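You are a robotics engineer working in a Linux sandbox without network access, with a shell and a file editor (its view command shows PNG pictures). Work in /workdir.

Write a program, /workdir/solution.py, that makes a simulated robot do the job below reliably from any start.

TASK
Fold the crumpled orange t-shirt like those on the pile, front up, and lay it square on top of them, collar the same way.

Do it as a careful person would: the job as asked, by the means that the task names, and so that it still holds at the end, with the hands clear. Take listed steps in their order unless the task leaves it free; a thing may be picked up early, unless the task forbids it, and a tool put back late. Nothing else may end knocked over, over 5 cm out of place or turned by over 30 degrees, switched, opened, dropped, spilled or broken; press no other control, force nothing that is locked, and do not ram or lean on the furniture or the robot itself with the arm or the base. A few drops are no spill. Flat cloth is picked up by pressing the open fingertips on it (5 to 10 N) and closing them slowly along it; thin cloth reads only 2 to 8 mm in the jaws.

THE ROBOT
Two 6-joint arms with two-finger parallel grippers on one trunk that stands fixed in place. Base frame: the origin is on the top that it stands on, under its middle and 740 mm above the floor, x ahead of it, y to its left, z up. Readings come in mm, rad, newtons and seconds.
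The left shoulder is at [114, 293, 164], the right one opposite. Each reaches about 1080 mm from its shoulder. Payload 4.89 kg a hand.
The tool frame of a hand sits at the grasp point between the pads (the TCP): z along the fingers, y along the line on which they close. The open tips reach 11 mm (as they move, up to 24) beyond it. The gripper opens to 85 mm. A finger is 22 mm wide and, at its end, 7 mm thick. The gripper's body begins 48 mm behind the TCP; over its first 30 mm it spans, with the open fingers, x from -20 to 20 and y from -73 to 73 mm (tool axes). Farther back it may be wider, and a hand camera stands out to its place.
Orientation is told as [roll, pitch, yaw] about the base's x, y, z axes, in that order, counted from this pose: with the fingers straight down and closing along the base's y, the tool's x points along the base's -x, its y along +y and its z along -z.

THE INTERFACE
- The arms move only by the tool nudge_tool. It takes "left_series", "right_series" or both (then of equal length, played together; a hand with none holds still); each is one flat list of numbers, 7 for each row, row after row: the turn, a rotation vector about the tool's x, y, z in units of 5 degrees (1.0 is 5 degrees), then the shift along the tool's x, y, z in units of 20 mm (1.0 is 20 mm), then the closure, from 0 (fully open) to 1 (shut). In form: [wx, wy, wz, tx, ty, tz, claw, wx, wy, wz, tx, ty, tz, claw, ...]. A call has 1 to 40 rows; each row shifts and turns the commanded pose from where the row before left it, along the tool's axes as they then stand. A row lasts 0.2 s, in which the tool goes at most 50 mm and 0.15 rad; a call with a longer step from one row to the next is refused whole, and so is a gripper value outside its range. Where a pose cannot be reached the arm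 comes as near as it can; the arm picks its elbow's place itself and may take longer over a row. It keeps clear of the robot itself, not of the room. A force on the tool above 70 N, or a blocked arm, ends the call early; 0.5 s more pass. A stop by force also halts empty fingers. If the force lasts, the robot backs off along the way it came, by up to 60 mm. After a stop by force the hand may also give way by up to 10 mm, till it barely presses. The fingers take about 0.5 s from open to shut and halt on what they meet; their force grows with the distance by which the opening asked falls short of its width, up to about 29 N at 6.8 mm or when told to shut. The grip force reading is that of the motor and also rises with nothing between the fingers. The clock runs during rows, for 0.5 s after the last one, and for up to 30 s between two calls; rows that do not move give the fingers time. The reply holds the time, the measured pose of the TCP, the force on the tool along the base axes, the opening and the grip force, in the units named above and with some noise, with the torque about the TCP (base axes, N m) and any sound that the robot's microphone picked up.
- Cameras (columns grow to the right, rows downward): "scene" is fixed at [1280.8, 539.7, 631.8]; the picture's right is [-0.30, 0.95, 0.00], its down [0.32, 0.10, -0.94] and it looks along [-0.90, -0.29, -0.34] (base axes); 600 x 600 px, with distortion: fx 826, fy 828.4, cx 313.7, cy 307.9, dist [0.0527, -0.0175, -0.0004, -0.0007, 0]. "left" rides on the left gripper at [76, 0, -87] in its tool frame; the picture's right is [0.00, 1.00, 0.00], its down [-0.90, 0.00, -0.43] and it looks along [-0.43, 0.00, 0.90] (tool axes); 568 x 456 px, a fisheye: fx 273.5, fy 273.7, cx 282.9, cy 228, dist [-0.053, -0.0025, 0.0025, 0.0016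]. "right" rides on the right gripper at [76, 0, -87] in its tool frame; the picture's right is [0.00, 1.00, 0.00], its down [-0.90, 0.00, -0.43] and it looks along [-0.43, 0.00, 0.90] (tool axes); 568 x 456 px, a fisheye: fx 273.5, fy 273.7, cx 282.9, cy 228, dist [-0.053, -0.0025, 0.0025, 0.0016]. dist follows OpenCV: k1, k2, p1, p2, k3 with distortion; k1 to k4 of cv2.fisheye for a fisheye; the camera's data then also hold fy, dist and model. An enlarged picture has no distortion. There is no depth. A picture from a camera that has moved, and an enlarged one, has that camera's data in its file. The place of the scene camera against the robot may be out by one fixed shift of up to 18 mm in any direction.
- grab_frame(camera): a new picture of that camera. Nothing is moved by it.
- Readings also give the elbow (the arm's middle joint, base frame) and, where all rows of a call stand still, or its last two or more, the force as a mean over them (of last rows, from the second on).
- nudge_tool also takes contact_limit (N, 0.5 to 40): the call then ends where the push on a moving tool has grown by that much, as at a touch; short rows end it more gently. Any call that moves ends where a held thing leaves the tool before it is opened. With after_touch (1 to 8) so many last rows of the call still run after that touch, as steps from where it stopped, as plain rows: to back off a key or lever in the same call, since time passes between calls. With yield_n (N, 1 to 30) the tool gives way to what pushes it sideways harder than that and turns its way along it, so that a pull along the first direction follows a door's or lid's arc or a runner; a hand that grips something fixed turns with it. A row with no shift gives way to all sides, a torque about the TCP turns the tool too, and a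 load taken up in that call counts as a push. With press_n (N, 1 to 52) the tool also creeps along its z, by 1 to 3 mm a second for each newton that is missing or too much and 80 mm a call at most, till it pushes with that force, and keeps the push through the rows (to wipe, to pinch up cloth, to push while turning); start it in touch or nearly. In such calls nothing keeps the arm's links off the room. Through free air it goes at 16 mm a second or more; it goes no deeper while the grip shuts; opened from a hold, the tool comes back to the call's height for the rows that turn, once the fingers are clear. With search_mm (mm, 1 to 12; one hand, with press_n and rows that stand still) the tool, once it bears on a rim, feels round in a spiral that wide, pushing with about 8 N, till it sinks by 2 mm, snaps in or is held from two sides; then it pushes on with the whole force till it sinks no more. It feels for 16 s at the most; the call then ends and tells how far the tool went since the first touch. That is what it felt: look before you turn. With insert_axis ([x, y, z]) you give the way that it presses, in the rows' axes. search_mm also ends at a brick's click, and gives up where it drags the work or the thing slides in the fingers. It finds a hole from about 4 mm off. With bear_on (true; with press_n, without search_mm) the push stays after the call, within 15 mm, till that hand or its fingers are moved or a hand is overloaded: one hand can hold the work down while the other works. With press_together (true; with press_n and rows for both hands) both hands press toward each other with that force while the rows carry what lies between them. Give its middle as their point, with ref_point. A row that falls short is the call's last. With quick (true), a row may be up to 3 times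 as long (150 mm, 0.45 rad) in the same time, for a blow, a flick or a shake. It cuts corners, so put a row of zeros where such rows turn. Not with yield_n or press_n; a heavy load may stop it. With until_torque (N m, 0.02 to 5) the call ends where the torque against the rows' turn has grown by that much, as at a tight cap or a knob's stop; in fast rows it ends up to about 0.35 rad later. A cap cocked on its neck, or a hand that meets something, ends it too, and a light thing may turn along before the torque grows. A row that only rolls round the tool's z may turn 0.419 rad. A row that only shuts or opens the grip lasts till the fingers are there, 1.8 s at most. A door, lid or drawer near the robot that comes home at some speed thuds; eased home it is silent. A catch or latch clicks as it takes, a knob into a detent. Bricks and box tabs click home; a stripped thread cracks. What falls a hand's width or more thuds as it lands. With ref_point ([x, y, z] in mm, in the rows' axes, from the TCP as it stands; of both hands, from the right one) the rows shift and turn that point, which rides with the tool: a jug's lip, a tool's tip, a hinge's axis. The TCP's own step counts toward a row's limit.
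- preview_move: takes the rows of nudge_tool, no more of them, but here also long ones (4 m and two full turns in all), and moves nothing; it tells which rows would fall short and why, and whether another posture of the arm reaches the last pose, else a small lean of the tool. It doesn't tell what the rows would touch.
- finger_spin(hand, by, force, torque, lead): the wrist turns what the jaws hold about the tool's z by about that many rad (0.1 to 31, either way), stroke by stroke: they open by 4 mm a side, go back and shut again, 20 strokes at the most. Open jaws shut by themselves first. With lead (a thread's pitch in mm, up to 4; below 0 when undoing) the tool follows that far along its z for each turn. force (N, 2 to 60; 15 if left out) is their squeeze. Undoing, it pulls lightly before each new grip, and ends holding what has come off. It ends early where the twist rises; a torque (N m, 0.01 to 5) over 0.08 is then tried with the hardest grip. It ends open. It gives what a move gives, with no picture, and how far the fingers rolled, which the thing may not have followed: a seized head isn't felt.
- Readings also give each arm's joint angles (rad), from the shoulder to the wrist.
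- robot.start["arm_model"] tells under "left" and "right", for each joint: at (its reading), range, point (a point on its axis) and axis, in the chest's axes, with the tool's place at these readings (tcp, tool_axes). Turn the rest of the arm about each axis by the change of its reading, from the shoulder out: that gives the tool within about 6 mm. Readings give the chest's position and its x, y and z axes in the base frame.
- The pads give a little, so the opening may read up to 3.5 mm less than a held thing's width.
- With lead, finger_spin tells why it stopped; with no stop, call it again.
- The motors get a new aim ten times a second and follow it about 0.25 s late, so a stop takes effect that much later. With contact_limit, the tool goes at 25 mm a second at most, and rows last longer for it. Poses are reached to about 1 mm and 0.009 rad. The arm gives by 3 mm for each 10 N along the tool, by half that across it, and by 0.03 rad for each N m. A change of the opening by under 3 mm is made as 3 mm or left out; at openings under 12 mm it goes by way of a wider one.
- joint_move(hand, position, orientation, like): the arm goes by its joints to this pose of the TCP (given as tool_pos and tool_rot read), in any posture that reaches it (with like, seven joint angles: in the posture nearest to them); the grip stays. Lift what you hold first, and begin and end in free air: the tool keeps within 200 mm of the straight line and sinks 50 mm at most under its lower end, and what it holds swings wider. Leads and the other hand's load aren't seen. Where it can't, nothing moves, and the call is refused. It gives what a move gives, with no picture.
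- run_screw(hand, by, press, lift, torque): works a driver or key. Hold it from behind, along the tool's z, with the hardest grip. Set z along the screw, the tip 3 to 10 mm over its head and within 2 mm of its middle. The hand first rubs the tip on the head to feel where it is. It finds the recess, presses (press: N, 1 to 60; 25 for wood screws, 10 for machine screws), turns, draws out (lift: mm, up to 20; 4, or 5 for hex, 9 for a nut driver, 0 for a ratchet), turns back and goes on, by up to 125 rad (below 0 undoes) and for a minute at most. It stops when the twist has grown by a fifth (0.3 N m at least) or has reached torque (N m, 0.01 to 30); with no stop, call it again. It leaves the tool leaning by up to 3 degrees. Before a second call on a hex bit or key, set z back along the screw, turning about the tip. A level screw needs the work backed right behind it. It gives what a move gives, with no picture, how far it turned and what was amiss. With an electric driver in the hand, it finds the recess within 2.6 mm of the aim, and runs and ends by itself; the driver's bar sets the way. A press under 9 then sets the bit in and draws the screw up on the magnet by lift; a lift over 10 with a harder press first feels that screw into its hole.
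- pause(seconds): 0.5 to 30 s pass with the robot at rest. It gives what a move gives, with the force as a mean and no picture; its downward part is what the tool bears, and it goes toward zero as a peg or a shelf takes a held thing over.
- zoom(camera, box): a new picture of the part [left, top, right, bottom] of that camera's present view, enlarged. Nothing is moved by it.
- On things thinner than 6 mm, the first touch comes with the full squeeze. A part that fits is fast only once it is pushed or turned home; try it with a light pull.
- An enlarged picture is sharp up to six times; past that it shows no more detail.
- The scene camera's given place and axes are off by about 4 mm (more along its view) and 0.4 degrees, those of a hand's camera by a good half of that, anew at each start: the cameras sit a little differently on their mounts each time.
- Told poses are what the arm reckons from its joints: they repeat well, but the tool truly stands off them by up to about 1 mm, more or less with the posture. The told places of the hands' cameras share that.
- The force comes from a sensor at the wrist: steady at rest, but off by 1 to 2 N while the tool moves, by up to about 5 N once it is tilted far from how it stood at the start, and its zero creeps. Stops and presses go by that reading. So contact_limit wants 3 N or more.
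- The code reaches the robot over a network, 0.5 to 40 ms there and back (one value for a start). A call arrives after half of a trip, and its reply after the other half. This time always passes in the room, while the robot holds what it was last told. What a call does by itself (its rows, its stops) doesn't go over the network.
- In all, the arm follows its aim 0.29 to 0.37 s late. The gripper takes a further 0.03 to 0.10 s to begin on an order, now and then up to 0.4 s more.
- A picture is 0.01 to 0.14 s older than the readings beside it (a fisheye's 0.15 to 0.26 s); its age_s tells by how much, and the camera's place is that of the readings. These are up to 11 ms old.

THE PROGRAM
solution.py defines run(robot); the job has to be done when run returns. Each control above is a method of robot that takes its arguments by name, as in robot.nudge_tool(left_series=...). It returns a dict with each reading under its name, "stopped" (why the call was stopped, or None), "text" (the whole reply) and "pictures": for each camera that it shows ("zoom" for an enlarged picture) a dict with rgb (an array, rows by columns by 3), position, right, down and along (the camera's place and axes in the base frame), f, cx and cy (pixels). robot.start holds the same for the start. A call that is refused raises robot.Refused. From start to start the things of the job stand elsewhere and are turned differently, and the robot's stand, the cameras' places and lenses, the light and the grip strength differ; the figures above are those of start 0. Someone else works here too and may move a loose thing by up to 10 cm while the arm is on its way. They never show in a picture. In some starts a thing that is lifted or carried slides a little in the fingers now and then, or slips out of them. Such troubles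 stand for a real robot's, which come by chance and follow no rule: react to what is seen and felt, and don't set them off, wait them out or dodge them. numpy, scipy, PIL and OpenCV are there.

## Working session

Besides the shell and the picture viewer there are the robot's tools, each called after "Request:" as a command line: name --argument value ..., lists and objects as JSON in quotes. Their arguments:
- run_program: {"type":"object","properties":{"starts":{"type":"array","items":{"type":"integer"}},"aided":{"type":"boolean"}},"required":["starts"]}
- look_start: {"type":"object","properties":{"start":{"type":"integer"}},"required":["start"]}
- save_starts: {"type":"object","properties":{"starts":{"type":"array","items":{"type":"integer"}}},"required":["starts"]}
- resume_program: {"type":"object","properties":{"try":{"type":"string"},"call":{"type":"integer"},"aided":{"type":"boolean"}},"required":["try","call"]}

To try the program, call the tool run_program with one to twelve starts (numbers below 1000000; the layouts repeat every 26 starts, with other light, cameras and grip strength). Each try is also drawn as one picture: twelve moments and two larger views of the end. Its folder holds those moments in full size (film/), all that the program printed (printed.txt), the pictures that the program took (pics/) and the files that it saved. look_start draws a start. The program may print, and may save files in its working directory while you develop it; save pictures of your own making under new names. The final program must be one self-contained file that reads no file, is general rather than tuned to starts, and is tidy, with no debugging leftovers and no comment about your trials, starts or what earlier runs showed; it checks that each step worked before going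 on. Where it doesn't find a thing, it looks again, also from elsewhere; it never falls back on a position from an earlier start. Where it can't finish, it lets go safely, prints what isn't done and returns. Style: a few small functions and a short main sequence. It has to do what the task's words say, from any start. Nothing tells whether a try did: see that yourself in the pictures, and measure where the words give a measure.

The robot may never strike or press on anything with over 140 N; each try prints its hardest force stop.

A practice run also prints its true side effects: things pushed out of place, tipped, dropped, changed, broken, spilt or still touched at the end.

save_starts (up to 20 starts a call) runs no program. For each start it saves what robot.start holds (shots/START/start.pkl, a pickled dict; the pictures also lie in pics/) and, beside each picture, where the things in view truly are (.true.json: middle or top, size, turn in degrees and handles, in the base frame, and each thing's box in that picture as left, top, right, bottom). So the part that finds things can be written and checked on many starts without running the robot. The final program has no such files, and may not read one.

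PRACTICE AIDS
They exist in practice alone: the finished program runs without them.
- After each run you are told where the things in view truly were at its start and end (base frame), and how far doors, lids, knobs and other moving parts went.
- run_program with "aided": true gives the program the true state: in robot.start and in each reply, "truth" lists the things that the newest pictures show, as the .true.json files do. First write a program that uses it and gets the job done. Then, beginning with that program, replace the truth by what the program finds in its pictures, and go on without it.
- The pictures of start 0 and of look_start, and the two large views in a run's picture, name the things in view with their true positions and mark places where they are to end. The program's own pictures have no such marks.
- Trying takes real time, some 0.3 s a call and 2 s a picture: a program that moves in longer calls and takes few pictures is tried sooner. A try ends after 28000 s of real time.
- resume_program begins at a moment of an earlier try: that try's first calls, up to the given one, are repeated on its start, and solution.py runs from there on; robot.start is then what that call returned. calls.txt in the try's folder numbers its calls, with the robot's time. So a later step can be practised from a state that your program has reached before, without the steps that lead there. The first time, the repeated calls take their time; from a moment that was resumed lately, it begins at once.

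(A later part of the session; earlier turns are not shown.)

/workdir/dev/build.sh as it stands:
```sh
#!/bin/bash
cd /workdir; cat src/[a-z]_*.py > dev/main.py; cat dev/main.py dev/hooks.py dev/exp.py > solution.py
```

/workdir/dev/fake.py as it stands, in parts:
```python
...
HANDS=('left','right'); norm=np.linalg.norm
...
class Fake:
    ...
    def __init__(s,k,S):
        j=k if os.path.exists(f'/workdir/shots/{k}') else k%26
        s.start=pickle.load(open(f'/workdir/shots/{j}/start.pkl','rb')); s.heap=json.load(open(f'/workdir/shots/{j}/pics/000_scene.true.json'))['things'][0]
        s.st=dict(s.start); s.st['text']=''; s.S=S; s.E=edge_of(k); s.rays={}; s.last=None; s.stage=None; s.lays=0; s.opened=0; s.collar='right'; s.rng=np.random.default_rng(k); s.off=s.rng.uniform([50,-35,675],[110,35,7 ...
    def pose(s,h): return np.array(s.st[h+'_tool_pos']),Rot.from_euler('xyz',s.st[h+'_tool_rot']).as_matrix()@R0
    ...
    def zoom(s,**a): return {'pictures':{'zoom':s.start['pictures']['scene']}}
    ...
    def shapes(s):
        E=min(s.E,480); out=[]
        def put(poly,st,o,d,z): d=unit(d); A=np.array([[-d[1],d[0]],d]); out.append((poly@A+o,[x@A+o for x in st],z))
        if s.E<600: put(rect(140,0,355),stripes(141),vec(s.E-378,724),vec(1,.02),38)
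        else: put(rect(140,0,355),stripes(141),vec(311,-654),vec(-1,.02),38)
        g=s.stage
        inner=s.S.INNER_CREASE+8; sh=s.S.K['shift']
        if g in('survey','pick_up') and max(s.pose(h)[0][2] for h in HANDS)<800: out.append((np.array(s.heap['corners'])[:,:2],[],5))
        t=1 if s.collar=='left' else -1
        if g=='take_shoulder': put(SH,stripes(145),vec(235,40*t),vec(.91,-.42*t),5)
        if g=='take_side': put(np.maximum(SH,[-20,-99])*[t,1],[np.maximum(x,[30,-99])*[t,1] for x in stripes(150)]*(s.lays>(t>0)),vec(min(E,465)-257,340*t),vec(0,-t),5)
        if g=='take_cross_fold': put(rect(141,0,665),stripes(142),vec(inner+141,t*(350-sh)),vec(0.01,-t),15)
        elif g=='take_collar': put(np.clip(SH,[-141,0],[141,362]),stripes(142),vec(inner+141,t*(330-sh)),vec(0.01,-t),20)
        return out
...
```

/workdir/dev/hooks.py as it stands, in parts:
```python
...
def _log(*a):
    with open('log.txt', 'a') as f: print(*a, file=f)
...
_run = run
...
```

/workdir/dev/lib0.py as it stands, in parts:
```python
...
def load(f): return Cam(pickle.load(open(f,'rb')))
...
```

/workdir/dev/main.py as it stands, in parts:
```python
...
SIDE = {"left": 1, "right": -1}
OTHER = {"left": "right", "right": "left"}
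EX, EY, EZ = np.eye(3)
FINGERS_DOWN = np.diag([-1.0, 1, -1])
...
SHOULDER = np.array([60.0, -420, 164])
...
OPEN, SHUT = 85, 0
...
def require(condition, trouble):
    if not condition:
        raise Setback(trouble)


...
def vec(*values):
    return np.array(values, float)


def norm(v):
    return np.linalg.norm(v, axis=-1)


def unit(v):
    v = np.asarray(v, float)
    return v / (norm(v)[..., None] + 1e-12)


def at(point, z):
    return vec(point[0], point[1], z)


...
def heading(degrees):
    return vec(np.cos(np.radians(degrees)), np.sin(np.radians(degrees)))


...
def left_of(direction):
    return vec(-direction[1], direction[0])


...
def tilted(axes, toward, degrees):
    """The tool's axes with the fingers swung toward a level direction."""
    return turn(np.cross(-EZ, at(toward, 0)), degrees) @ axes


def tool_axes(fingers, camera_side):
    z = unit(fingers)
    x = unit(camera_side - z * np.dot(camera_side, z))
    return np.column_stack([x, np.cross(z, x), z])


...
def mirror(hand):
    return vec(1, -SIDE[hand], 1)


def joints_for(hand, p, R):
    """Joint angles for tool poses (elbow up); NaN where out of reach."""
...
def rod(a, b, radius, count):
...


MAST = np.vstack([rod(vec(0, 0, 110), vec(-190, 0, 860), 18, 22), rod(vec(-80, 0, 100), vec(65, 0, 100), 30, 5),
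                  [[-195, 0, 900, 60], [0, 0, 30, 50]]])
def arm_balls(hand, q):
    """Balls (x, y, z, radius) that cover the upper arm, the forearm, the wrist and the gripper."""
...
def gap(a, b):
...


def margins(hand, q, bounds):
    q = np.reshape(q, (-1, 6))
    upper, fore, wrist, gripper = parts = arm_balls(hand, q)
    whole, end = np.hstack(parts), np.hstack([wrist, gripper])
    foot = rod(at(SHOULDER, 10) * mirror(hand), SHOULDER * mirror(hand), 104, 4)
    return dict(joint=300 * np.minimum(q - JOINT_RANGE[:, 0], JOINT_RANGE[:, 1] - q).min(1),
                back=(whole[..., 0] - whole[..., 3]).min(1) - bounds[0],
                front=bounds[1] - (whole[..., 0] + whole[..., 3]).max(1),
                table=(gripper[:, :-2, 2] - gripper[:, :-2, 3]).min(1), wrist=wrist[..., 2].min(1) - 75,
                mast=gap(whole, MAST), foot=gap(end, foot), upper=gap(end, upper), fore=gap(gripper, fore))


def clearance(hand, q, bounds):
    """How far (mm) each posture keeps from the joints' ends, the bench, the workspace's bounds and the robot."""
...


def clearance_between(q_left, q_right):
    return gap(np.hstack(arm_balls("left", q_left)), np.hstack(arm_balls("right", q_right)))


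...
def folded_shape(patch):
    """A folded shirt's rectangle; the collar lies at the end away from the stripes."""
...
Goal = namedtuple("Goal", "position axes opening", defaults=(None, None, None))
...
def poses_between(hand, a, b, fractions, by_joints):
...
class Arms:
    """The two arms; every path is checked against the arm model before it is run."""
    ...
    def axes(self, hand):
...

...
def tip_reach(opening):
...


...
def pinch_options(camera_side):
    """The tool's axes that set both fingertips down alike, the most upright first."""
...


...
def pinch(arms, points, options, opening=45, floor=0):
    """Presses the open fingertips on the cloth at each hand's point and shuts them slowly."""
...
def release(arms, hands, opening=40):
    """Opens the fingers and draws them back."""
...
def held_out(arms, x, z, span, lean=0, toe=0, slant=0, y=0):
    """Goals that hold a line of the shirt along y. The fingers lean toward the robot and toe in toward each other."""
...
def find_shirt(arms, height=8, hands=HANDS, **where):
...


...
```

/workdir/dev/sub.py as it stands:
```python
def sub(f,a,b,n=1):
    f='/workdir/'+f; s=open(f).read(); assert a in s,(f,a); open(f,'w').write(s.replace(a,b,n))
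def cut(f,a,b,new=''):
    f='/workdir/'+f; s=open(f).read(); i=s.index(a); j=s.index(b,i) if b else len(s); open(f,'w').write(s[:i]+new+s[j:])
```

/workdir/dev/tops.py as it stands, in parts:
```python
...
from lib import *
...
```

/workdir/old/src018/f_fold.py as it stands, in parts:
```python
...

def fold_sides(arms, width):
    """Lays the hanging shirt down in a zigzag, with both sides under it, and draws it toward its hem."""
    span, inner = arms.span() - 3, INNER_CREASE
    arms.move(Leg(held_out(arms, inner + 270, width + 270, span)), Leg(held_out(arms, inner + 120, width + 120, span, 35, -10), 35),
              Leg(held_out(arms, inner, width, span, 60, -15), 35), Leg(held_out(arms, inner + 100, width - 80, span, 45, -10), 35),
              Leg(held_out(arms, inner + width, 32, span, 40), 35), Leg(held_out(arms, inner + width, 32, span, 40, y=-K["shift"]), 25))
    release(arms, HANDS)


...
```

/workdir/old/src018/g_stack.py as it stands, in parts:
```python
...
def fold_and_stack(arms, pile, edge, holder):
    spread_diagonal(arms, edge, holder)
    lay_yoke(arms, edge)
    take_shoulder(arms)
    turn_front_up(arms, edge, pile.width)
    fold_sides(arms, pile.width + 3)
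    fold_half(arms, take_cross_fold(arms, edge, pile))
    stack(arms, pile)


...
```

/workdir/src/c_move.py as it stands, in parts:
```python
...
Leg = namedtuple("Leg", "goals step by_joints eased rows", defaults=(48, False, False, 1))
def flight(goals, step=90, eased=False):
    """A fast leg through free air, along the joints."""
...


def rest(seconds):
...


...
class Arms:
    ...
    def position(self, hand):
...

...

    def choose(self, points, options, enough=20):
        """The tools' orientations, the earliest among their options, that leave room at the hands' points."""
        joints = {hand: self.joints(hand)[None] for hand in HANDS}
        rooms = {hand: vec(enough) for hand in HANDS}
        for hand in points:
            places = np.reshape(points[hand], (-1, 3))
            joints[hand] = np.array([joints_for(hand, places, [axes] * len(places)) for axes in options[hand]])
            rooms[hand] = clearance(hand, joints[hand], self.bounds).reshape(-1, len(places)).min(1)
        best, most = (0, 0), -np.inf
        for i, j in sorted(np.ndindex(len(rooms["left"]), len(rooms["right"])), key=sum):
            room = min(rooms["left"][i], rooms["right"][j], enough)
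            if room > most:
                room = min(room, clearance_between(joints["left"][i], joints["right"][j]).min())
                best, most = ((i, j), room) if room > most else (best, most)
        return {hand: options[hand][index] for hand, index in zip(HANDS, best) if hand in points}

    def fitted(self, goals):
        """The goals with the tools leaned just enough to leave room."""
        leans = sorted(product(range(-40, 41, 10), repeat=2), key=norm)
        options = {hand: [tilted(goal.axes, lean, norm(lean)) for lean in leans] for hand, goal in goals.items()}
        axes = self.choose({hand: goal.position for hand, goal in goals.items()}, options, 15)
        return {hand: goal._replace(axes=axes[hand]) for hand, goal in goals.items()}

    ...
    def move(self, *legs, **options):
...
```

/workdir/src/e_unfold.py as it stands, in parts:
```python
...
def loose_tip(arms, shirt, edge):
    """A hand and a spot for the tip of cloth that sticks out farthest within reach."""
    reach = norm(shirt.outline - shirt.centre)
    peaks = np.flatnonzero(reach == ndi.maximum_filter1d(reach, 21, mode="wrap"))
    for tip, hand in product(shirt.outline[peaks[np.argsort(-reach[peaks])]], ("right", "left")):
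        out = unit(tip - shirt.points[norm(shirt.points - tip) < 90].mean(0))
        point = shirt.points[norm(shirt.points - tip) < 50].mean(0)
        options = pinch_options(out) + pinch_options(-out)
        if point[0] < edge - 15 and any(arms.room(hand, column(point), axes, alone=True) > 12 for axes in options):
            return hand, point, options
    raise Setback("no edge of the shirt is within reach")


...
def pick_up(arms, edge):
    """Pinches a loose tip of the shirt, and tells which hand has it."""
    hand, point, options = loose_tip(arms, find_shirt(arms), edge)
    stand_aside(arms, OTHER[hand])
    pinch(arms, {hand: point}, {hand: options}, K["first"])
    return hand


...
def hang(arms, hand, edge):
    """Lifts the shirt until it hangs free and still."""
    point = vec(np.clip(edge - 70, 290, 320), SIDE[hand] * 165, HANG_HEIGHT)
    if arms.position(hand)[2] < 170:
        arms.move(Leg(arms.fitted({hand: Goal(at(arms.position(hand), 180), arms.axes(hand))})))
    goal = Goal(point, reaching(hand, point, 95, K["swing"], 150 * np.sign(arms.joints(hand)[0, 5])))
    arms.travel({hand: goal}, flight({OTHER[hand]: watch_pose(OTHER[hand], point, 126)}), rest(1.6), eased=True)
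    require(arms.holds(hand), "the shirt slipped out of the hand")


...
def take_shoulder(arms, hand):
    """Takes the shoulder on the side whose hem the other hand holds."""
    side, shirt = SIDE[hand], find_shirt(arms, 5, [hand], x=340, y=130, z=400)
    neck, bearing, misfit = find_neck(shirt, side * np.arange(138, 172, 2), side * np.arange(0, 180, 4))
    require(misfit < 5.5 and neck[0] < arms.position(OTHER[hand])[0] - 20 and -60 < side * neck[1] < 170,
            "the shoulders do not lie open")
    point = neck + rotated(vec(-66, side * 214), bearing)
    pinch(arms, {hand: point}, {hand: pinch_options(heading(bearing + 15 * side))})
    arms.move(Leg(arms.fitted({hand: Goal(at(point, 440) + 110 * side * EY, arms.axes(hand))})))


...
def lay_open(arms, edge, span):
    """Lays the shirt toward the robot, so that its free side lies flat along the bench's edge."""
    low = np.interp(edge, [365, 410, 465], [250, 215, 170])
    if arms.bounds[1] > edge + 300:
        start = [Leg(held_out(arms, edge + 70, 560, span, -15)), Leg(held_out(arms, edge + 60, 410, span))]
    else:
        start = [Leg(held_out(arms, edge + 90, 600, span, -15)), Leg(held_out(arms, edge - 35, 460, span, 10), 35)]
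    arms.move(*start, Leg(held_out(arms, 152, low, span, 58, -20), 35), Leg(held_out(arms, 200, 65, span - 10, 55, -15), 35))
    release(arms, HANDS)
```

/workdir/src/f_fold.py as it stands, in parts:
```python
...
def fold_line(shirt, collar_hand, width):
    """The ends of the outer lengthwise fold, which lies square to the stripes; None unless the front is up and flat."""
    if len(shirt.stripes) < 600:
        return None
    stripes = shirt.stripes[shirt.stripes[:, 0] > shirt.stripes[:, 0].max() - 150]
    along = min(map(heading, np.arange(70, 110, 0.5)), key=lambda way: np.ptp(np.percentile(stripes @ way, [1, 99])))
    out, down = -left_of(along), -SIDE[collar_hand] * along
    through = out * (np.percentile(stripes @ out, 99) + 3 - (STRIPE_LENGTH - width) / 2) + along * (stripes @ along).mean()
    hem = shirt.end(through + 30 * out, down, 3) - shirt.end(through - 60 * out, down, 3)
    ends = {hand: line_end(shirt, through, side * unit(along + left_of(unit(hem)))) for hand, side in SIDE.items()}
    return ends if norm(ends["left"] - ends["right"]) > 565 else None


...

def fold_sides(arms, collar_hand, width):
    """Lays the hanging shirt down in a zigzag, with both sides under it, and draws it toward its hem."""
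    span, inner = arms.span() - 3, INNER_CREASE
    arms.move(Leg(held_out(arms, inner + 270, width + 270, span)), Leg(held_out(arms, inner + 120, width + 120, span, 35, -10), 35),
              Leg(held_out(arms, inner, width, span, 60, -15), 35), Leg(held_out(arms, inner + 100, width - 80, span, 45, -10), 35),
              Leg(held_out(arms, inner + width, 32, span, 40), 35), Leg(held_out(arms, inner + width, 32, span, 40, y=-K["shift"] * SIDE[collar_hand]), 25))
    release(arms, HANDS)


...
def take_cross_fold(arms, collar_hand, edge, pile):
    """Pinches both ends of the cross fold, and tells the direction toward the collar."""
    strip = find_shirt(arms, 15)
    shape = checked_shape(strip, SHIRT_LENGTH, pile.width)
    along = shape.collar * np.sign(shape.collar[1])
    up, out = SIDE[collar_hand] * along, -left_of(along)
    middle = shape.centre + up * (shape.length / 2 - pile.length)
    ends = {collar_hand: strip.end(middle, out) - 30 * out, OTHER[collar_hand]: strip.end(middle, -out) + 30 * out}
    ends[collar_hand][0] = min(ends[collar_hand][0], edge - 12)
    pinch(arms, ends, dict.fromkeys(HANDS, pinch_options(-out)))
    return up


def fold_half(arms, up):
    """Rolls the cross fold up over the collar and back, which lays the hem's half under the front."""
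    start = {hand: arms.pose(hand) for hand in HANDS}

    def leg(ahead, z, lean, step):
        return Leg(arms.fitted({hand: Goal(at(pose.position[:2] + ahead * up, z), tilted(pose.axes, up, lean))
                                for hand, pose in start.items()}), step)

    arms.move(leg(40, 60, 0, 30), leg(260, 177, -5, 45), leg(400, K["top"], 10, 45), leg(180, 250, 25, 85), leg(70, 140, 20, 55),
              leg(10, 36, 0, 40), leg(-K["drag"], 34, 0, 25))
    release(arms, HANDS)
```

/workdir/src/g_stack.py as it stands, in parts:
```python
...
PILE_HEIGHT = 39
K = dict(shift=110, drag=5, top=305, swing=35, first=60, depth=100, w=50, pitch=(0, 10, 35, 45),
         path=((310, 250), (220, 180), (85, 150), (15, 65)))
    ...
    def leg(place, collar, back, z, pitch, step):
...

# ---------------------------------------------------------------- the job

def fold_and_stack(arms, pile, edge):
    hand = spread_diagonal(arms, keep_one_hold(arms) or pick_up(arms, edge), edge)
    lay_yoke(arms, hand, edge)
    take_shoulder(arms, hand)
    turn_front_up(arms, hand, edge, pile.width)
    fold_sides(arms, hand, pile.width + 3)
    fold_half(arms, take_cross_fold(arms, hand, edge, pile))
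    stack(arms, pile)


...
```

```bash
cd /workdir; cat > /tmp/r3.py <<'E'
import sys,pickle,re,collections; sys.path.insert(0,'/workdir/dev')
from main import *
np.set_printoptions(suppress=True,precision=2,linewidth=200)
D=sum([pickle.load(open(f'/workdir/runs/021_start{k}/prev.pkl','rb')) for k in (0,1,6)],[])
for t,n in collections.Counter(' '.join(re.findall(r'left hand|right hand|other arm|body|joint \d|every|reach\b',d[2])) for d in D).most_common(8): print(n,t)
g=np.array([d[0][2] for d in D]); oth=np.array(['other arm' in d[2] for d in D]); ok=np.array(['every' in d[2] for d in D])
for lo in range(-25,45,5):
    m=(g>=lo)&(g<lo+5); print(lo,m.sum(),oth[m].mean().round(2),ok[m].mean().round(2))
P=np.array([d[1]['right'][0]+24*d[1]['right'][1][:,2] for d in D])
for lo in range(540,630,15):
    m=np.flatnonzero(ok&(P[:,1]>=lo)&(P[:,1]<lo+15)&(P[:,2]<80)); m=m[np.argsort(P[m,0])][:3]
    for j in m: print(P[j].round(),D[j][0][0].round(),D[j][0][1].round(),round(g[j]))
E
python /tmp/r3.py; python - <<'E'
import json,glob
for k in range(26):
    T={}
    for f in glob.glob(f'/workdir/shots/{k}/pics/*.true.json'):
        for t in json.load(open(f))['things']:
            if 'folded' in t['name']: T[tuple(t.get('middle',t.get('centre',[])))]=1
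    print(k,list(T)[:1],end='; ')
E
```

```text
737 every reach
517 left hand other arm right hand other arm
132 left hand other arm
72 right hand other arm
5 left hand other arm right hand joint 6
3 right hand joint 6
-25 108 0.92 0.08
-20 92 0.91 0.09
-15 102 0.94 0.06
-10 125 0.95 0.05
-5 115 0.93 0.07
0 120 0.88 0.12
5 116 0.59 0.41
10 126 0.34 0.66
15 114 0.04 0.96
20 125 0.0 1.0
25 110 0.0 0.98
30 77 0.0 1.0
35 72 0.0 0.99
40 64 0.0 1.0
[ 87. 555.  62.] [ 46. 176.  -1.] [ 75. 155.  23.] -18
[101. 541.  62.] [  4. 189.  14.] [ 75. 159.  -9.] -20
[105. 541.  62.] [ 18. 138. -19.] [ 74. 152. -21.] -21
[ 92. 568.  63.] [ 34. 217. -29.] [ 77. 148. -22.] -16
[115. 567.  62.] [ 48. 199. -14.] [ 76. 149.   4.] 14
[118. 567.  61.] [ 34. 151. -14.] [ 73. 148.  16.] 5
[ 72. 572.  62.] [ 32. 204.  25.] [ 76. 149.   5.] -22
[ 85. 577.  61.] [ 16. 150.  12.] [ 73. 153.  22.] -21
[ 87. 581.  60.] [ 42. 230.  28.] [ 71. 147.   7.] -23
[ 99. 585.  61.] [ 36. 158.  18.] [ 74. 149. -20.] -3
[100. 587.  61.] [ 44. 164. -14.] [ 73. 143.  32.] -7
[112. 599.  58.] [ 17. 228.  17.] [ 65. 144. -31.] -21
[144. 610.  59.] [ 35. 212.  15.] [ 68. 133.  20.] -4
[145. 611.  58.] [  2. 201.  16.] [ 67. 136. -16.] -12
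[148. 613.  58.] [ 10. 198. -23.] [ 66. 135. -38.] -6
[162. 616.  58.] [ 54. 132.   0.] [ 66. 132.  -7.] 4
[164. 616.  59.] [ 15. 175.  15.] [ 67. 124. -26.] -16
[166. 616.  59.] [ 40. 192.   6.] [ 69. 129. -11.] 8
0 []; 1 []; 2 []; 3 []; 4 []; 5 []; 6 [(212.0, 724.0, 29.0)]; 7 []; 8 [(211.0, 724.0, 29.0)]; 9 []; 10 []; 11 []; 12 []; 13 []; 14 [(212.0, 724.0, 29.0)]; 15 []; 16 []; 17 []; 18 [(212.0, 724.0, 29.0)]; 19 []; 20 []; 21 []; 22 [(212.0, 724.0, 29.0)]; 23 []; 24 []; 25 []; 
```

```bash
cd /workdir && cat > /tmp/r4.py <<'E'
import sys,pickle,re,collections; sys.path.insert(0,'/workdir/dev')
from main import *
np.set_printoptions(suppress=True,precision=2,linewidth=200)
D=sum([pickle.load(open(f'/workdir/runs/020_start{k}/prev.pkl','rb')) for k in (7,8)],[])
class R: start=pickle.load(open('/workdir/shots/7/start.pkl','rb'))
arms=Arms(R); arms.bounds=[-255,900]; a=held_out(arms,260,250,560,40,0)['left']
stops=[];oks=[]
for d in D:
    b=Goal(*d[1]['left'])
    if 'body' in d[2]:
        mm,rad=map(float,re.findall(r'short by ([\d.]+) mm and ([\d.]+) rad',d[2])[0])
        f1=1-mm/norm(b.position-a.position); f2=1-rad/Rot.from_matrix(a.axes.T@b.axes).magnitude()
        if abs(f1-f2)<0.03:
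            p,A=poses_between('left',a,b,vec(f2),False); stops.append(joints_for('left',p,A)[0])
    elif 'every' in d[2]: oks.append(joints_for('left',b.position,b.axes)[0])
print(len(stops),len(oks))
def feats(Q):
    up,fo,wr,gr=arm_balls('left',np.array(Q)); foot=rod(at(SHOULDER,10)*mirror('left'),SHOULDER*mirror('left'),104,4)
    E=dict(w1=wr[:,:4],w2=wr[:,4:],body=gr[:,:4],kn=gr[:,4:8],cam=gr[:,8:9],fin=gr[:,9:]); T=dict(hous=up[:,:4],upper=up[:,4:13],foot=foot,mast=MAST)
    return {e+'-'+t:gap(E[e],T[t]) for e in E for t in T}
S,O=feats(stops),feats(oks); names=list(S); A=np.array([S[n] for n in names]).T; B=np.array([O[n] for n in names]).T
lo=np.percentile(B,0.5,axis=0); who=(A-np.minimum(lo,25)).argmin(1)
for i,n in enumerate(names):
    if lo[i]<60: print(n,np.sort(B[:,i])[[0,2,6,14]].round(),(who==i).sum(),np.percentile(A[who==i,i],[10,50,90]).round() if (who==i).any() else '')
E
python /tmp/r4.py
```

```text
237 702
w1-hous [36. 50. 70. 84.] 0 
w1-foot [-1. 12. 32. 46.] 2 [0. 2. 3.]
w2-hous [36. 50. 70. 84.] 0 
body-hous [42. 48. 54. 62.] 0 
body-foot [53. 54. 58. 63.] 0 
body-mast [27. 40. 68. 92.] 0 
kn-hous [21. 34. 35. 41.] 37 [26. 42. 57.]
kn-upper [37. 51. 53. 59.] 0 
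kn-foot [14. 18. 27. 35.] 8 [ 5. 21. 38.]
cam-hous [ 8.  8. 12. 24.] 2 [2. 5. 7.]
cam-upper [26. 26. 32. 45.] 1 [18. 18. 18.]
cam-foot [12. 15. 18. 31.] 4 [10. 14. 18.]
cam-mast [-3. 30. 41. 69.] 0 
fin-hous [ 4.  7. 13. 18.] 157 [10. 25. 40.]
fin-upper [ 9. 13. 20. 27.] 25 [15. 26. 37.]
fin-foot [-15. -13.  -7.  -2.] 1 [2. 2. 2.]
```

```bash
cd /workdir && python - <<'E'
import sys; sys.path.insert(0,'/workdir/dev')
from sub import *
sub('src/a_core.py',"upper=gap(end, upper),","upper=gap(end, upper) - 20,")
sub('src/a_core.py','np.hstack(arm_balls("right", q_right)))','np.hstack(arm_balls("right", q_right))) - 12')
E
bash dev/build.sh; cat > /tmp/r5.py <<'E'
import sys,pickle; sys.path.insert(0,'/workdir/dev')
from main import *
np.set_printoptions(suppress=True,precision=2,linewidth=200)
B=[-255,900]
def scoop(p,n,th,w,side):
    z=at(n,0)*np.sin(np.radians(th))-EZ*np.cos(np.radians(th)); y=at(n,0)*np.cos(np.radians(th))+EZ*np.sin(np.radians(th))
    A=tool_axes(z,side*at(left_of(n),0)); return at(p,0)-z*tip_reach(w)+y*(w/2+7),A
def worst(h,q):
    m={k:np.nan_to_num(v,nan=-999)[0] for k,v in margins(h,q,B).items()}; k=min(m,key=m.get); return f'{k[:4]}{m[k]:.0f}'
for y in (-170,-120,-60,0):
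  for az in (0,30,45,60):
    row=[]
    for th in (25,45,58):
        ql=[joints_for('left',*scoop(vec(115,y),heading(-az),th,50,s)) for s in (1,-1)]; qr=[joints_for('right',*scoop(vec(420,y),heading(180+az),th,50,s)) for s in (1,-1)]
        row.append(f"L {worst('left',ql[0])},{worst('left',ql[1])} R {worst('right',qr[0])},{worst('right',qr[1])} b{clearance_between(ql[0],qr[0])[0]:.0f}")
    print(y,az,' | '.join(row))
E
python /tmp/r5.py
```

```text
-170 0 L mast21,mast21 R tabl44,tabl44 b4 | L mast6,join-9 R tabl23,tabl23 b-2 | L fore5,join-12 R tabl6,tabl6 b11
-170 30 L mast-4,mast-4 R tabl44,tabl44 b34 | L mast-45,mast-45 R tabl23,tabl23 b50 | L mast-65,mast-65 R tabl6,tabl6 b62
-170 45 L mast-1,mast-1 R tabl44,tabl44 b48 | L mast-45,mast-45 R tabl23,tabl23 b71 | L mast-48,mast-48 R tabl6,tabl6 b80
-170 60 L mast7,mast7 R tabl44,tabl44 b58 | L mast-22,mast-22 R tabl23,tabl23 b82 | L mast-35,mast-35 R tabl6,tabl6 b96
-120 0 L mast-13,mast-13 R tabl44,tabl44 b51 | L mast-38,mast-38 R tabl23,tabl23 b49 | L mast-37,mast-37 R tabl6,tabl6 b57
-120 30 L mast-15,mast-15 R tabl44,tabl44 b89 | L mast-53,mast-53 R tabl23,tabl23 b102 | L mast-45,mast-35 R tabl6,tabl6 b113
-120 45 L mast-1,mast-1 R tabl44,tabl44 b101 | L mast-37,mast-37 R tabl23,tabl23 b120 | L mast-56,mast-56 R tabl6,tabl6 b129
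-120 60 L mast13,mast13 R tabl44,tabl44 b108 | L mast-16,mast-16 R tabl23,tabl23 b129 | L mast-48,mast-48 R tabl6,tabl6 b140
-60 0 L mast-16,mast-8 R tabl44,tabl44 b109 | L mast-38,mast-38 R tabl23,tabl23 b113 | L mast-35,mast-25 R tabl6,tabl6 b117
-60 30 L mast-10,mast-10 R tabl44,tabl44 b145 | L mast-43,mast-43 R tabl23,tabl23 b166 | L mast-57,mast-57 R tabl6,tabl6 b167
-60 45 L mast-11,mast-11 R tabl44,tabl44 b162 | L mast-53,mast-53 R tabl23,tabl23 b175 | L mast-58,mast-58 R tabl6,tabl6 b163
-60 60 L mast-11,mast-11 R tabl44,tabl44 b165 | L mast-51,mast-51 R tabl23,tabl23 b181 | L mast-54,mast-54 R tabl6,tabl6 b120
0 0 L mast-36,mast-36 R tabl44,tabl44 b161 | L mast-57,mast-57 R tabl23,tabl23 b178 | L mast-63,mast-63 R tabl6,tabl6 b179
0 30 L mast-32,mast-32 R tabl44,tabl44 b180 | L mast-40,mast-40 R tabl23,tabl23 b216 | L mast-27,mast-31 R tabl6,tabl6 b196
0 45 L mast-28,mast-28 R tabl44,tabl44 b189 | L mast-27,mast-39 R tabl23,tabl23 b216 | L mast-16,mast-55 R tabl6,tabl6 b124
0 60 L mast-23,mast-27 R tabl44,tabl44 b171 | L mast-14,mast-38 R tabl23,tabl23 b192 | L mast-9,mast-27 R tabl6,tabl6 b62
```

```bash
cd /workdir && python dev/tops.py '019_start17,019_start1008,019_start11,019_start19,019_start7,019_start8,019_start1,019_start27,019_start1014' 'p*right_take_side*' 2 1.2 110 500 -450 450 5
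```

```text
(no output)
```

View /workdir/view/b.png

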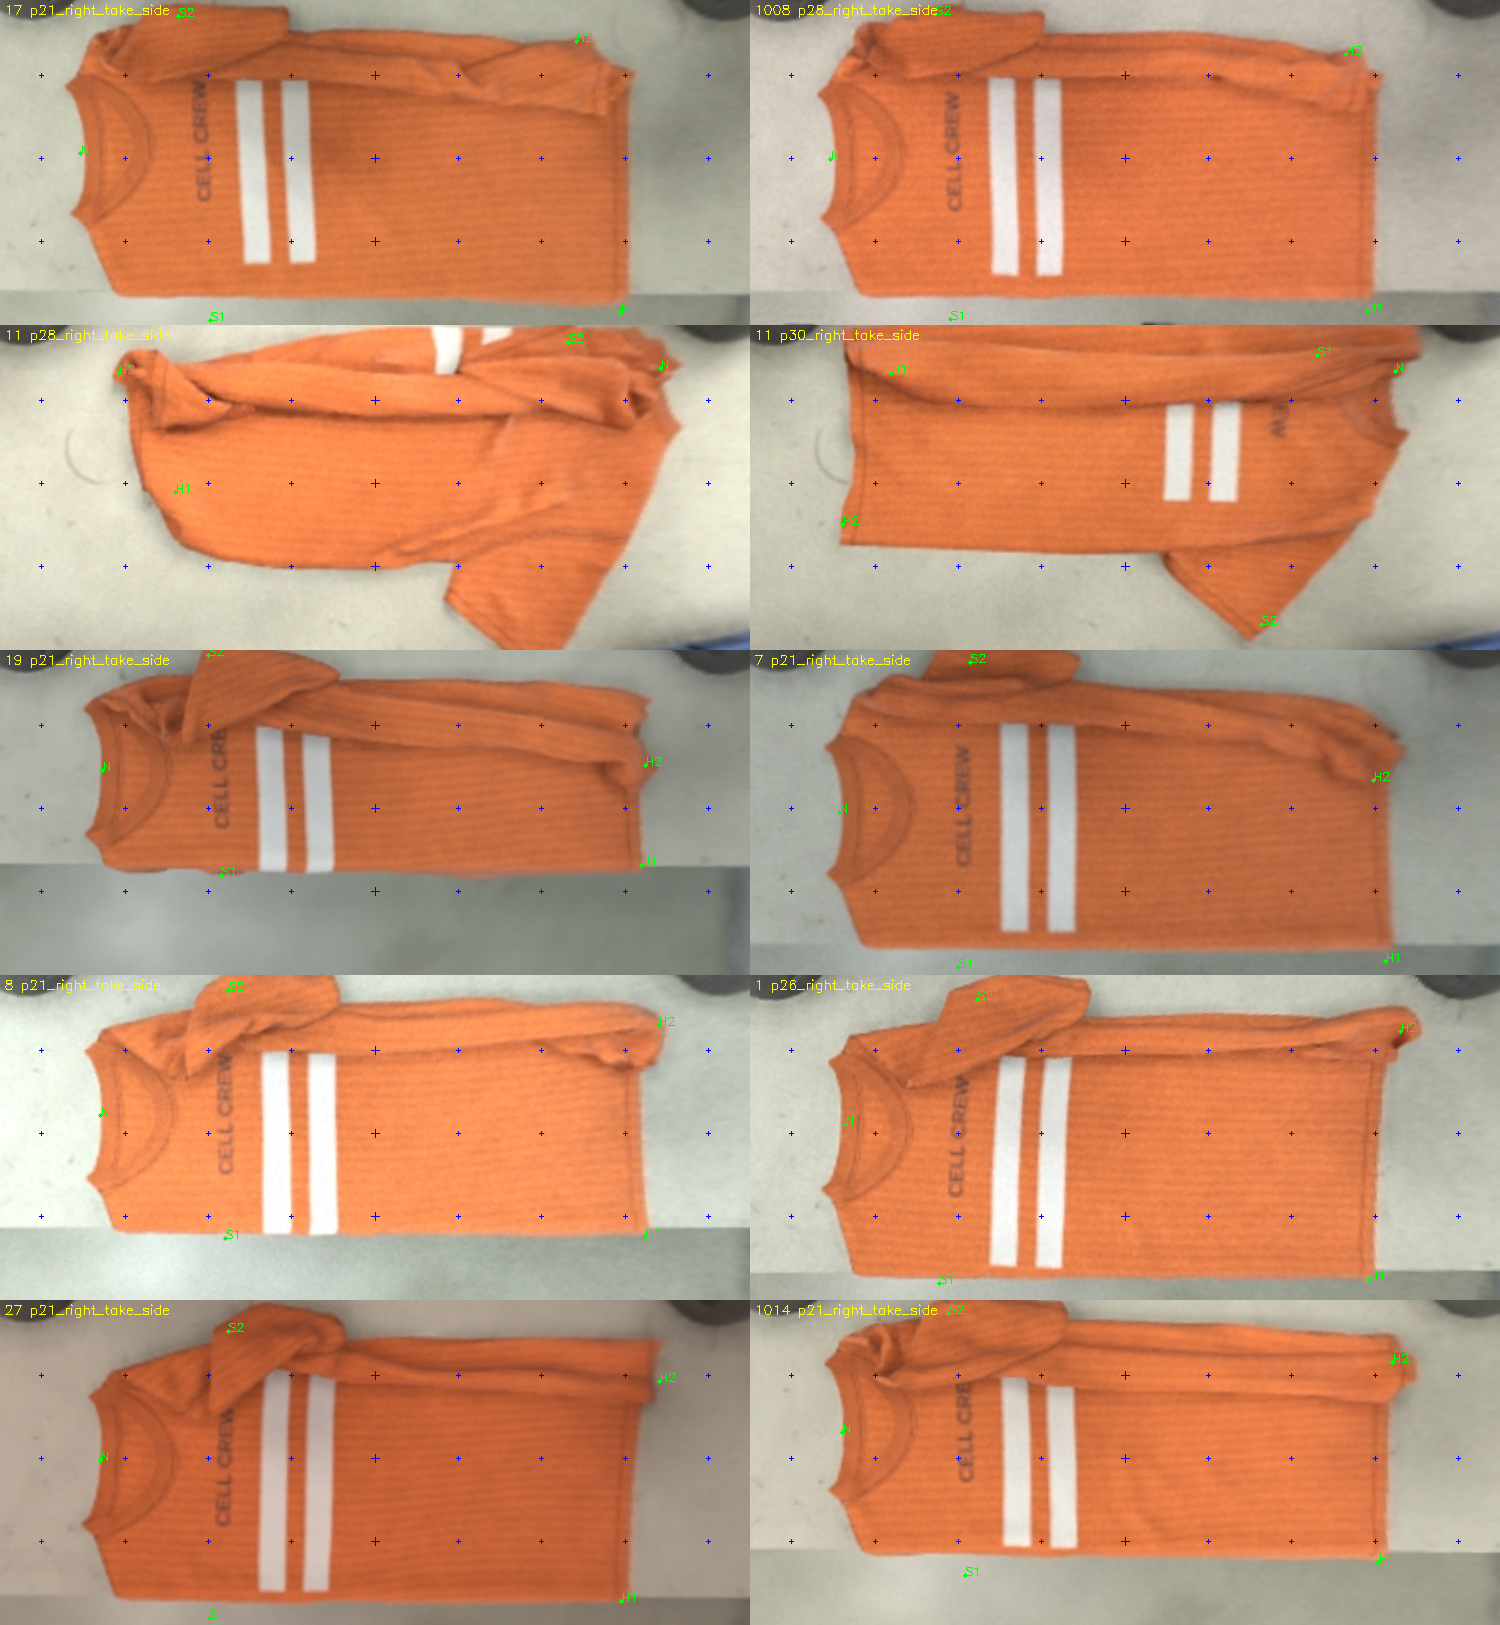

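```bash
cd /workdir && python - <<'E'
import sys; sys.path.insert(0,'/workdir/dev')
from sub import *
cut('src/c_move.py','    def choose(self','    def fitted(self','''    def choose(self, points, options, enough=20, reach=0):
        """The tools' orientations, the earliest among their options, that leave room with the TCPs short of the points by a reach."""
        fits = {hand: [(None, self.joints(hand), enough)] for hand in HANDS}
        for hand in points:
            places, axes = np.reshape(points[hand], (-1, 3)), np.array(options[hand])[:, None]
            joints = joints_for(hand, places - reach * axes[..., 2], axes.repeat(len(places), 1))
            rooms = np.minimum(clearance(hand, joints, self.bounds).reshape(len(axes), -1).min(1), enough)
            fits[hand] = [fit for fit in zip(options[hand], joints.reshape(len(axes), -1, 6), rooms) if fit[2] >= min(3, rooms.max())][:40]
        best, most = None, -np.inf
        for i, j in sorted(np.ndindex(len(fits["left"]), len(fits["right"])), key=sum):
            (left, q_left, room_left), (right, q_right, room_right) = fits["left"][i], fits["right"][j]
            if min(room_left, room_right) > most:
                room = min(room_left, room_right, np.nan_to_num(clearance_between(q_left, q_right), nan=-999).min())
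                best, most = (dict(left=left, right=right), room) if room > most else (best, most)
        return {hand: best[hand] for hand in points}

''')
sub('src/e_unfold.py','''    for tip, hand in product(shirt.outline[peaks[np.argsort(-reach[peaks])]], ("right", "left")):
''','''    for tip, hand in product(shirt.outline[peaks[np.argsort(-reach[peaks])]], ("right", "left")):
        if SIDE[hand] * tip[1] < -150:
            continue
''')
sub('src/e_unfold.py','''    require(misfit < 5.5 and neck[0] < arms.position(OTHER[hand])[0] - 20 and -60 < side * neck[1] < 170,''','''    require(misfit < 5.5 and neck[0] < arms.position(OTHER[hand])[0] - 70 and 0 < side * neck[1] < 130,''')
sub('src/e_unfold.py','low = np.interp(edge, [365, 410, 465], [250, 215, 170])','low = np.interp(edge, [315, 365, 410, 465], [390, 355, 305, 245])')
sub('src/e_unfold.py','Leg(held_out(arms, 152, low, span, 58, -20), 35), Leg(held_out(arms, 200, 65, span - 10, 55, -15), 35))','Leg(held_out(arms, 175, low, span, 58, -20), 35), Leg(held_out(arms, 175, 150, span - 20, 58, -20), 45),\n              Leg(held_out(arms, 200, 65, span - 25, 55, -15), 45))')
sub('src/f_fold.py','hem = shirt.end(through + 30 * out, down, 3) - shirt.end(through - 60 * out, down, 3)','hem = shirt.end(through + 10 * out, down, 3) - shirt.end(through - 60 * out, down, 3)')
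sub('src/f_fold.py','''def fold_sides(arms, collar_hand, width):
    """Lays the hanging shirt down in a zigzag, with both sides under it, and draws it toward its hem."""''','''def fold_sides(arms, width):
    """Lays the hanging shirt down in a zigzag, with both sides under it."""''')
sub('src/f_fold.py',''', Leg(held_out(arms, inner + width, 32, span, 40, y=-K["shift"] * SIDE[collar_hand]), 25))''',')')
sub('src/f_fold.py','(shape.length / 2 - pile.length)','(shape.length / 2 - pile.length - 4)')
sub('src/f_fold.py','pose.position[:2] + ahead * up','pose.position[:2] + (ahead - 105) * up')
sub('src/f_fold.py','''leg(40, 60, 0, 30), leg(260, 177, -5, 45), leg(400, K["top"], 10, 45)''','''leg(45, 130, 0, 38), leg(260, 177, -5, 45), leg(400, 305, 10, 45)''')
sub('src/f_fold.py','leg(-K["drag"], 34, 0, 25)','leg(-5, 34, 0, 25)')
cut('src/g_stack.py','K = dict(','# ---------------------------------------------------------------- the job','''K = dict(rear=130, w=75, tilt=0, unpinch=True, beyond=25)


def sides_of(shape, pile):
    """For each hand, the direction toward the side of the folded shirt that it carries."""
    return {hand: side * np.sign(pile.collar[0]) * left_of(shape.collar) for hand, side in SIDE.items()}


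def pile_hand(pile):
    return "left" if pile.centre[1] > 0 else "right"


@insistent
def take_packet(arms, pile):
    """Pinches all layers below both shoulders, and tells the folded shirt's rectangle."""
    packet = find_shirt(arms, 20)
    shape = checked_shape(packet, pile.length, pile.width)
    middle = shape.centre + (shape.length / 2 - K["rear"] + K["w"] / 2) * shape.collar
    sides, near = sides_of(shape, pile), pile_hand(pile)
    options = dict.fromkeys(HANDS, pinch_options(sides[near]))
    options[OTHER[near]] = [tilted(options[near][0], sides[near], K["tilt"])] + options[near]
    pinch(arms, {hand: packet.end(middle, side) - 32 * side for hand, side in sides.items()}, options, K["w"], 4)
    return shape


def carried(arms, pile, middle, z, collar, span):
    """Goals that hold the folded shirt level, with the fingers as upright as the arms allow."""
    sides = sides_of(pile._replace(collar=collar), pile)
    tips = {hand: at(middle + side * span / 2, z) for hand, side in sides.items()}
    upright = tool_axes(-EZ, at(sides[pile_hand(pile)], 0))

    def leaned(lean):
        axes = tilted(upright, lean, norm(lean))
        return tool_axes(axes[:, 2], axes[:, 0] + np.clip(norm(lean) - 45, 0, 25) / 20 * EZ)

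    steps = {pile_hand(pile): range(-45, 46, 15), OTHER[pile_hand(pile)]: range(-75, 76, 5)}
    options = {hand: [leaned(lean) for lean in sorted(product(steps[hand], repeat=2), key=norm) if norm(lean) < 78] for hand in HANDS}
    axes = arms.choose(tips, options, 10, tip_reach(SHUT))
    return {hand: Goal(tips[hand] - tip_reach(SHUT) * axes[hand][:, 2], axes[hand]) for hand in HANDS}


def lay_on_pile(arms, shape, pile):
    """Carries the hanging shirt to the pile's end and lays it down from there toward the collar."""
    tips = [(arms.position(hand) + tip_reach(SHUT) * arms.axes(hand)[:, 2])[:2] for hand in HANDS]
    grip, span, drop = np.mean(tips, 0), norm(tips[0] - tips[1]) - 3, shape.length - K["rear"]
    end = pile.centre - pile.length / 2 * pile.collar

    def over_pile(ahead, z, step):
        return flight(carried(arms, pile, end + ahead * pile.collar, PILE_HEIGHT + z, pile.collar, span), step)

    arms.move(Leg(carried(arms, pile, grip - 40 * shape.collar, 130, shape.collar, span), 35),
              Leg(carried(arms, pile, grip - 130 * shape.collar, drop + 60, shape.collar, span), 45))
    film(arms, pile)
    arms.move(flight(carried(arms, pile, vec(370, 0.15 * end[1]), drop + 70, unit(shape.collar + pile.collar), span), 50),
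              flight(carried(arms, pile, vec(440, 0.45 * end[1]), drop + 70, pile.collar, span), 60),
              flight(carried(arms, pile, vec(440, 0.75 * end[1]), drop + 70, pile.collar, span), 60),
              over_pile(-K["beyond"], drop + 25, 45), rest(0.4))
    film(arms, pile)
    arms.move(over_pile(0.35 * drop, 0.7 * drop, 35), over_pile(0.75 * drop, 0.4 * drop, 35))
    film(arms, pile)
    arms.move(over_pile(drop - 8, 36, 25))
    film(arms, pile)
    release(arms, HANDS)
    return end + (drop - 8) * pile.collar


def film(arms, pile):
    pass


def stack(arms, pile):
    lay_on_pile(arms, take_packet(arms, pile), pile)


''')
sub('src/g_stack.py','fold_sides(arms, hand, pile.width + 3)','fold_sides(arms, pile.width + 3)')
E
cat > dev/exp.py <<'E'
STAGES = 'survey pick_up spread_diagonal lay_yoke take_shoulder lay_open take_side fold_sides take_cross_fold fold_half take_packet lay_on_pile inspect wipe tug'.split()
TRACED = 'lowest_corner stretch side_line fold_line folded_shape bench_edge find_neck'.split()
FILM = ()
def _zoom(arms, cam, v, pts):
    P = v.project(np.array(pts, float)); lo, hi = P.min(0), P.max(0); c, r = (lo + hi) / 2, (hi - lo).max() / 2
    size = np.array(v.rgb.shape[1::-1]) - 1; r = min(r, size.min() / 2); c = np.clip(c, r, size - r)
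    try: arms.robot.zoom(camera=cam, box=[int(x) for x in [*(c - r), *(c + r)]])
    except Exception as e: _log('zoom', e)
class _Scene:
    def __init__(s, d): s.d = d; s.rgb = d['rgb']
    def project(s, P):
        d = s.d; l = (P - np.array(d['position'])) @ np.array([d['right'], d['down'], d['along']]).T
        return l[:, :2] / l[:, 2:] * d['f'] + [d['cx'], d['cy']]
def film(arms, pile):
    m = (arms.position('left') + arms.position('right')) / 2; m[2] = max(60, m[2] - 110)
    _zoom(arms, 'scene', _Scene(arms.robot.start['pictures']['scene']), m + 230 * np.vstack([np.eye(3), -np.eye(3)]))
def checked_shape(patch, length, width):
    shape = folded_shape(patch); _log('  fill', patch.area / shape.length / shape.width)
    require(abs(shape.length - length) < 0.15 * length and abs(shape.width - width) < 60, 'a fold did not come out square')
    return shape
def experiment(robot, k):
    _run(robot)
E
sed -i "s/sh=s.S.K\['shift'\]/sh=105/; s/vec(inner+141,t\*(350-sh))/vec(inner+141,t*350)/; s/g=='take_collar'/g=='take_packet'/; s/vec(s.E-378,724)/vec(s.E-378,s.Y)/; s/s.rays={};/s.Y=674 if k%26 in(17,19,20) else 724; s.rays={};/; s/\[141,362\]/[141,346]/" dev/fake.py
bash dev/build.sh; time python dev/fake.py 0 1 17 19 | cut -c1-420
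```

```text
0 410 pick_up END 9.8 KeyError: 'first'
1 465 pick_up END 9.8 KeyError: 'first'
17 465 pick_up END 10.0 KeyError: 'first'
19 365 pick_up END 9.8 KeyError: 'first'
real	0m4.320s
user	0m4.085s
sys	0m0.369s
```

```bash
cd /workdir && sed -i 's/K\["first"\]/60/; s/K\["swing"\]/20/' src/e_unfold.py && bash dev/build.sh; time python dev/fake.py 0 1 17 19 | cut -c1-420; grep -h "survey ->" runs/*/log.txt /dev/null -H | sed -E 's/.*start([0-9]+).*centre=\(\[([^]]*)\].*/\1 \2/' | awk '{printf "%d:%d,%d\n",$1%26,$2,$3}' | sort -n | awk -F: '!s[$1]++' | tr '\n' ' '
```

```text
Starting again: an arm has no room for a move
0 410 lay_on_pile END 121.6   !! an arm has no room for a move ('left', 'fore', 24, '13/19', array([192.6, 836.2,  65. ]), array([-1.3,  0.3,  2.1,  2.1,  2.1, -1.1])) ('right', 'mast', 17, '18/19', array([195.3, 603.1,  85.4]), array([1.1, 1.5, 0.2, 2.5, 0.6, 2.7])) ('between', np.float64(-14.444936053097535))
Starting again: a place is out of reach
1 465 lay_on_pile END 111.2   !! a place is out of reach
17 465 lay_on_pile END 121.6
Starting again: an arm has no room for a move
19 365 lay_on_pile END 117.6   !! an arm has no room for a move ('left', 'joint', 67, '0/3', array([170. , 797.2, 125.9]), array([-1.5,  0.3,  1.8,  1.4,  1.8, -2.8])) ('right', 'joint', 17, '0/3', array([181.4, 559.2, 124.1]), array([1.1, 1.3, 0.2, 1.7, 0.7, 2.7])) ('between', np.float64(-21.710446529718467))
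0:209,723 1:258,724 7:264,670 8:212,722 9:263,671 10:265,676 11:137,-676 12:213,727 14:215,722 17:259,674 18:213,721 19:166,674 20:263,671 25:218,0 
real	0m25.760s
user	0m24.553s
sys	0m1.098s
```

```bash
cd /workdir && cat > /tmp/r6.py <<'E'
import sys,pickle; sys.path.insert(0,'/workdir/dev')
from main import *
np.set_printoptions(suppress=True,precision=2,linewidth=200)
B=[-255,900]
def axes_of(P):
    tilt, az, spin = np.atleast_2d(P).T.astype(float)
    return (Rot.from_rotvec(np.radians(tilt)[:,None]*np.column_stack([np.sin(np.radians(az)),-np.cos(np.radians(az)),0*az]))*Rot.from_rotvec(np.radians(az+spin-180)[:,None]*EZ)).as_matrix()@FINGERS_DOWN
PR=np.array(list(product(range(50,116,3),range(60,170,2),(0,))),float); AR=axes_of(PR)
up=tool_axes(-EZ,EY)
for y in (565,600,615):
 for x,z in ((470,290),(380,200),(280,130),(220,130),(220,75),(190,75),(160,75),(130,75)):
    q=joints_for('right',vec(x,y,z)-24*AR[:,:,2],AR); ok=clearance('right',q,B)>6
    if not ok.any(): print(y,x,z,'none'); continue
    row=[]
    for lean in ((0,0),(-30,0),(-50,0),(-40,25),(-30,-30)):
        A=tilted(up,vec(*lean),norm(lean)); ql=joints_for('left',vec(x,y+222,z)-24*A[:,2],A); g=clearance_between(ql,q[ok]); row.append((round(g.max()),round(clearance('left',ql,B)[0])))
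    print(y,x,z,row,PR[ok][g.argmax()][:2],'az',PR[ok][:,1].min(),PR[ok][:,1].max(),'tilt',PR[ok][:,0].min())
E
python /tmp/r6.py
```

```text
565 470 290 [(192, 83), (158, 71), (88, 65), (138, 53), (96, 80)] [83. 94.] az 70.0 98.0 tilt 53.0
565 380 200 [(135, 83), (149, 70), (133, 61), (124, 51), (109, 78)] [ 71. 122.] az 74.0 122.0 tilt 50.0
565 280 130 [(41, 39), (74, 68), (89, 57), (76, 50), (60, 74)] [ 74. 138.] az 60.0 138.0 tilt 50.0
565 220 130 [(-8, -7), (31, 67), (50, 54), (41, 49), (19, 72)] [ 74. 146.] az 82.0 146.0 tilt 50.0
565 220 75 [(12, -7), (46, 67), (63, 54), (45, 49), (35, 72)] [ 74. 146.] az 82.0 146.0 tilt 50.0
565 190 75 [(-7, -24), (28, 67), (46, 53), (32, 49), (19, 71)] [ 74. 148.] az 84.0 148.0 tilt 50.0
565 160 75 [(-20, 1), (15, 59), (24, 51), (21, 50), (7, 67)] [ 74. 150.] az 86.0 150.0 tilt 50.0
565 130 75 [(-25, 26), (-2, 35), (4, 50), (3, 45), (-2, 52)] [ 74. 152.] az 90.0 154.0 tilt 50.0
600 470 290 none
600 380 200 [(116, 83), (126, 69), (110, 60), (112, 51), (85, 77)] [ 71. 106.] az 74.0 106.0 tilt 50.0
600 280 130 [(47, 34), (78, 68), (89, 56), (76, 49), (67, 74)] [ 68. 126.] az 60.0 126.0 tilt 50.0
600 220 130 [(9, -8), (40, 67), (51, 53), (52, 49), (33, 72)] [ 68. 134.] az 82.0 134.0 tilt 50.0
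600 220 75 [(19, -8), (51, 67), (56, 53), (45, 49), (44, 72)] [ 71. 132.] az 82.0 134.0 tilt 50.0
600 190 75 [(6, -24), (30, 67), (35, 52), (32, 49), (30, 71)] [ 71. 136.] az 84.0 138.0 tilt 50.0
600 160 75 [(-11, -2), (8, 53), (11, 51), (11, 50), (9, 64)] [ 71. 138.] az 88.0 140.0 tilt 50.0
600 130 75 [(-31, 21), (-12, 30), (-11, 50), (-11, 32), (-13, 50)] [ 71. 140.] az 96.0 142.0 tilt 50.0
615 470 290 none
615 380 200 [(91, 83), (102, 69), (98, 59), (106, 50), (73, 77)] [ 68. 100.] az 76.0 100.0 tilt 53.0
615 280 130 [(50, 32), (59, 68), (67, 55), (71, 49), (55, 74)] [ 74. 114.] az 60.0 118.0 tilt 50.0
615 220 130 [(16, -9), (25, 67), (33, 53), (35, 49), (23, 72)] [ 74. 122.] az 82.0 128.0 tilt 50.0
615 220 75 [(21, -9), (30, 67), (35, 53), (37, 49), (29, 72)] [ 68. 126.] az 82.0 128.0 tilt 50.0
615 190 75 [(0, -25), (12, 66), (20, 52), (21, 50), (10, 71)] [ 71. 126.] az 84.0 130.0 tilt 50.0
615 160 75 [(-18, -3), (-10, 50), (-4, 51), (-4, 50), (-11, 63)] [ 68. 132.] az 90.0 134.0 tilt 50.0
615 130 75 [(-41, 19), (-33, 28), (-28, 49), (-28, 27), (-34, 49)] [ 68. 134.] az 98.0 136.0 tilt 50.0
```

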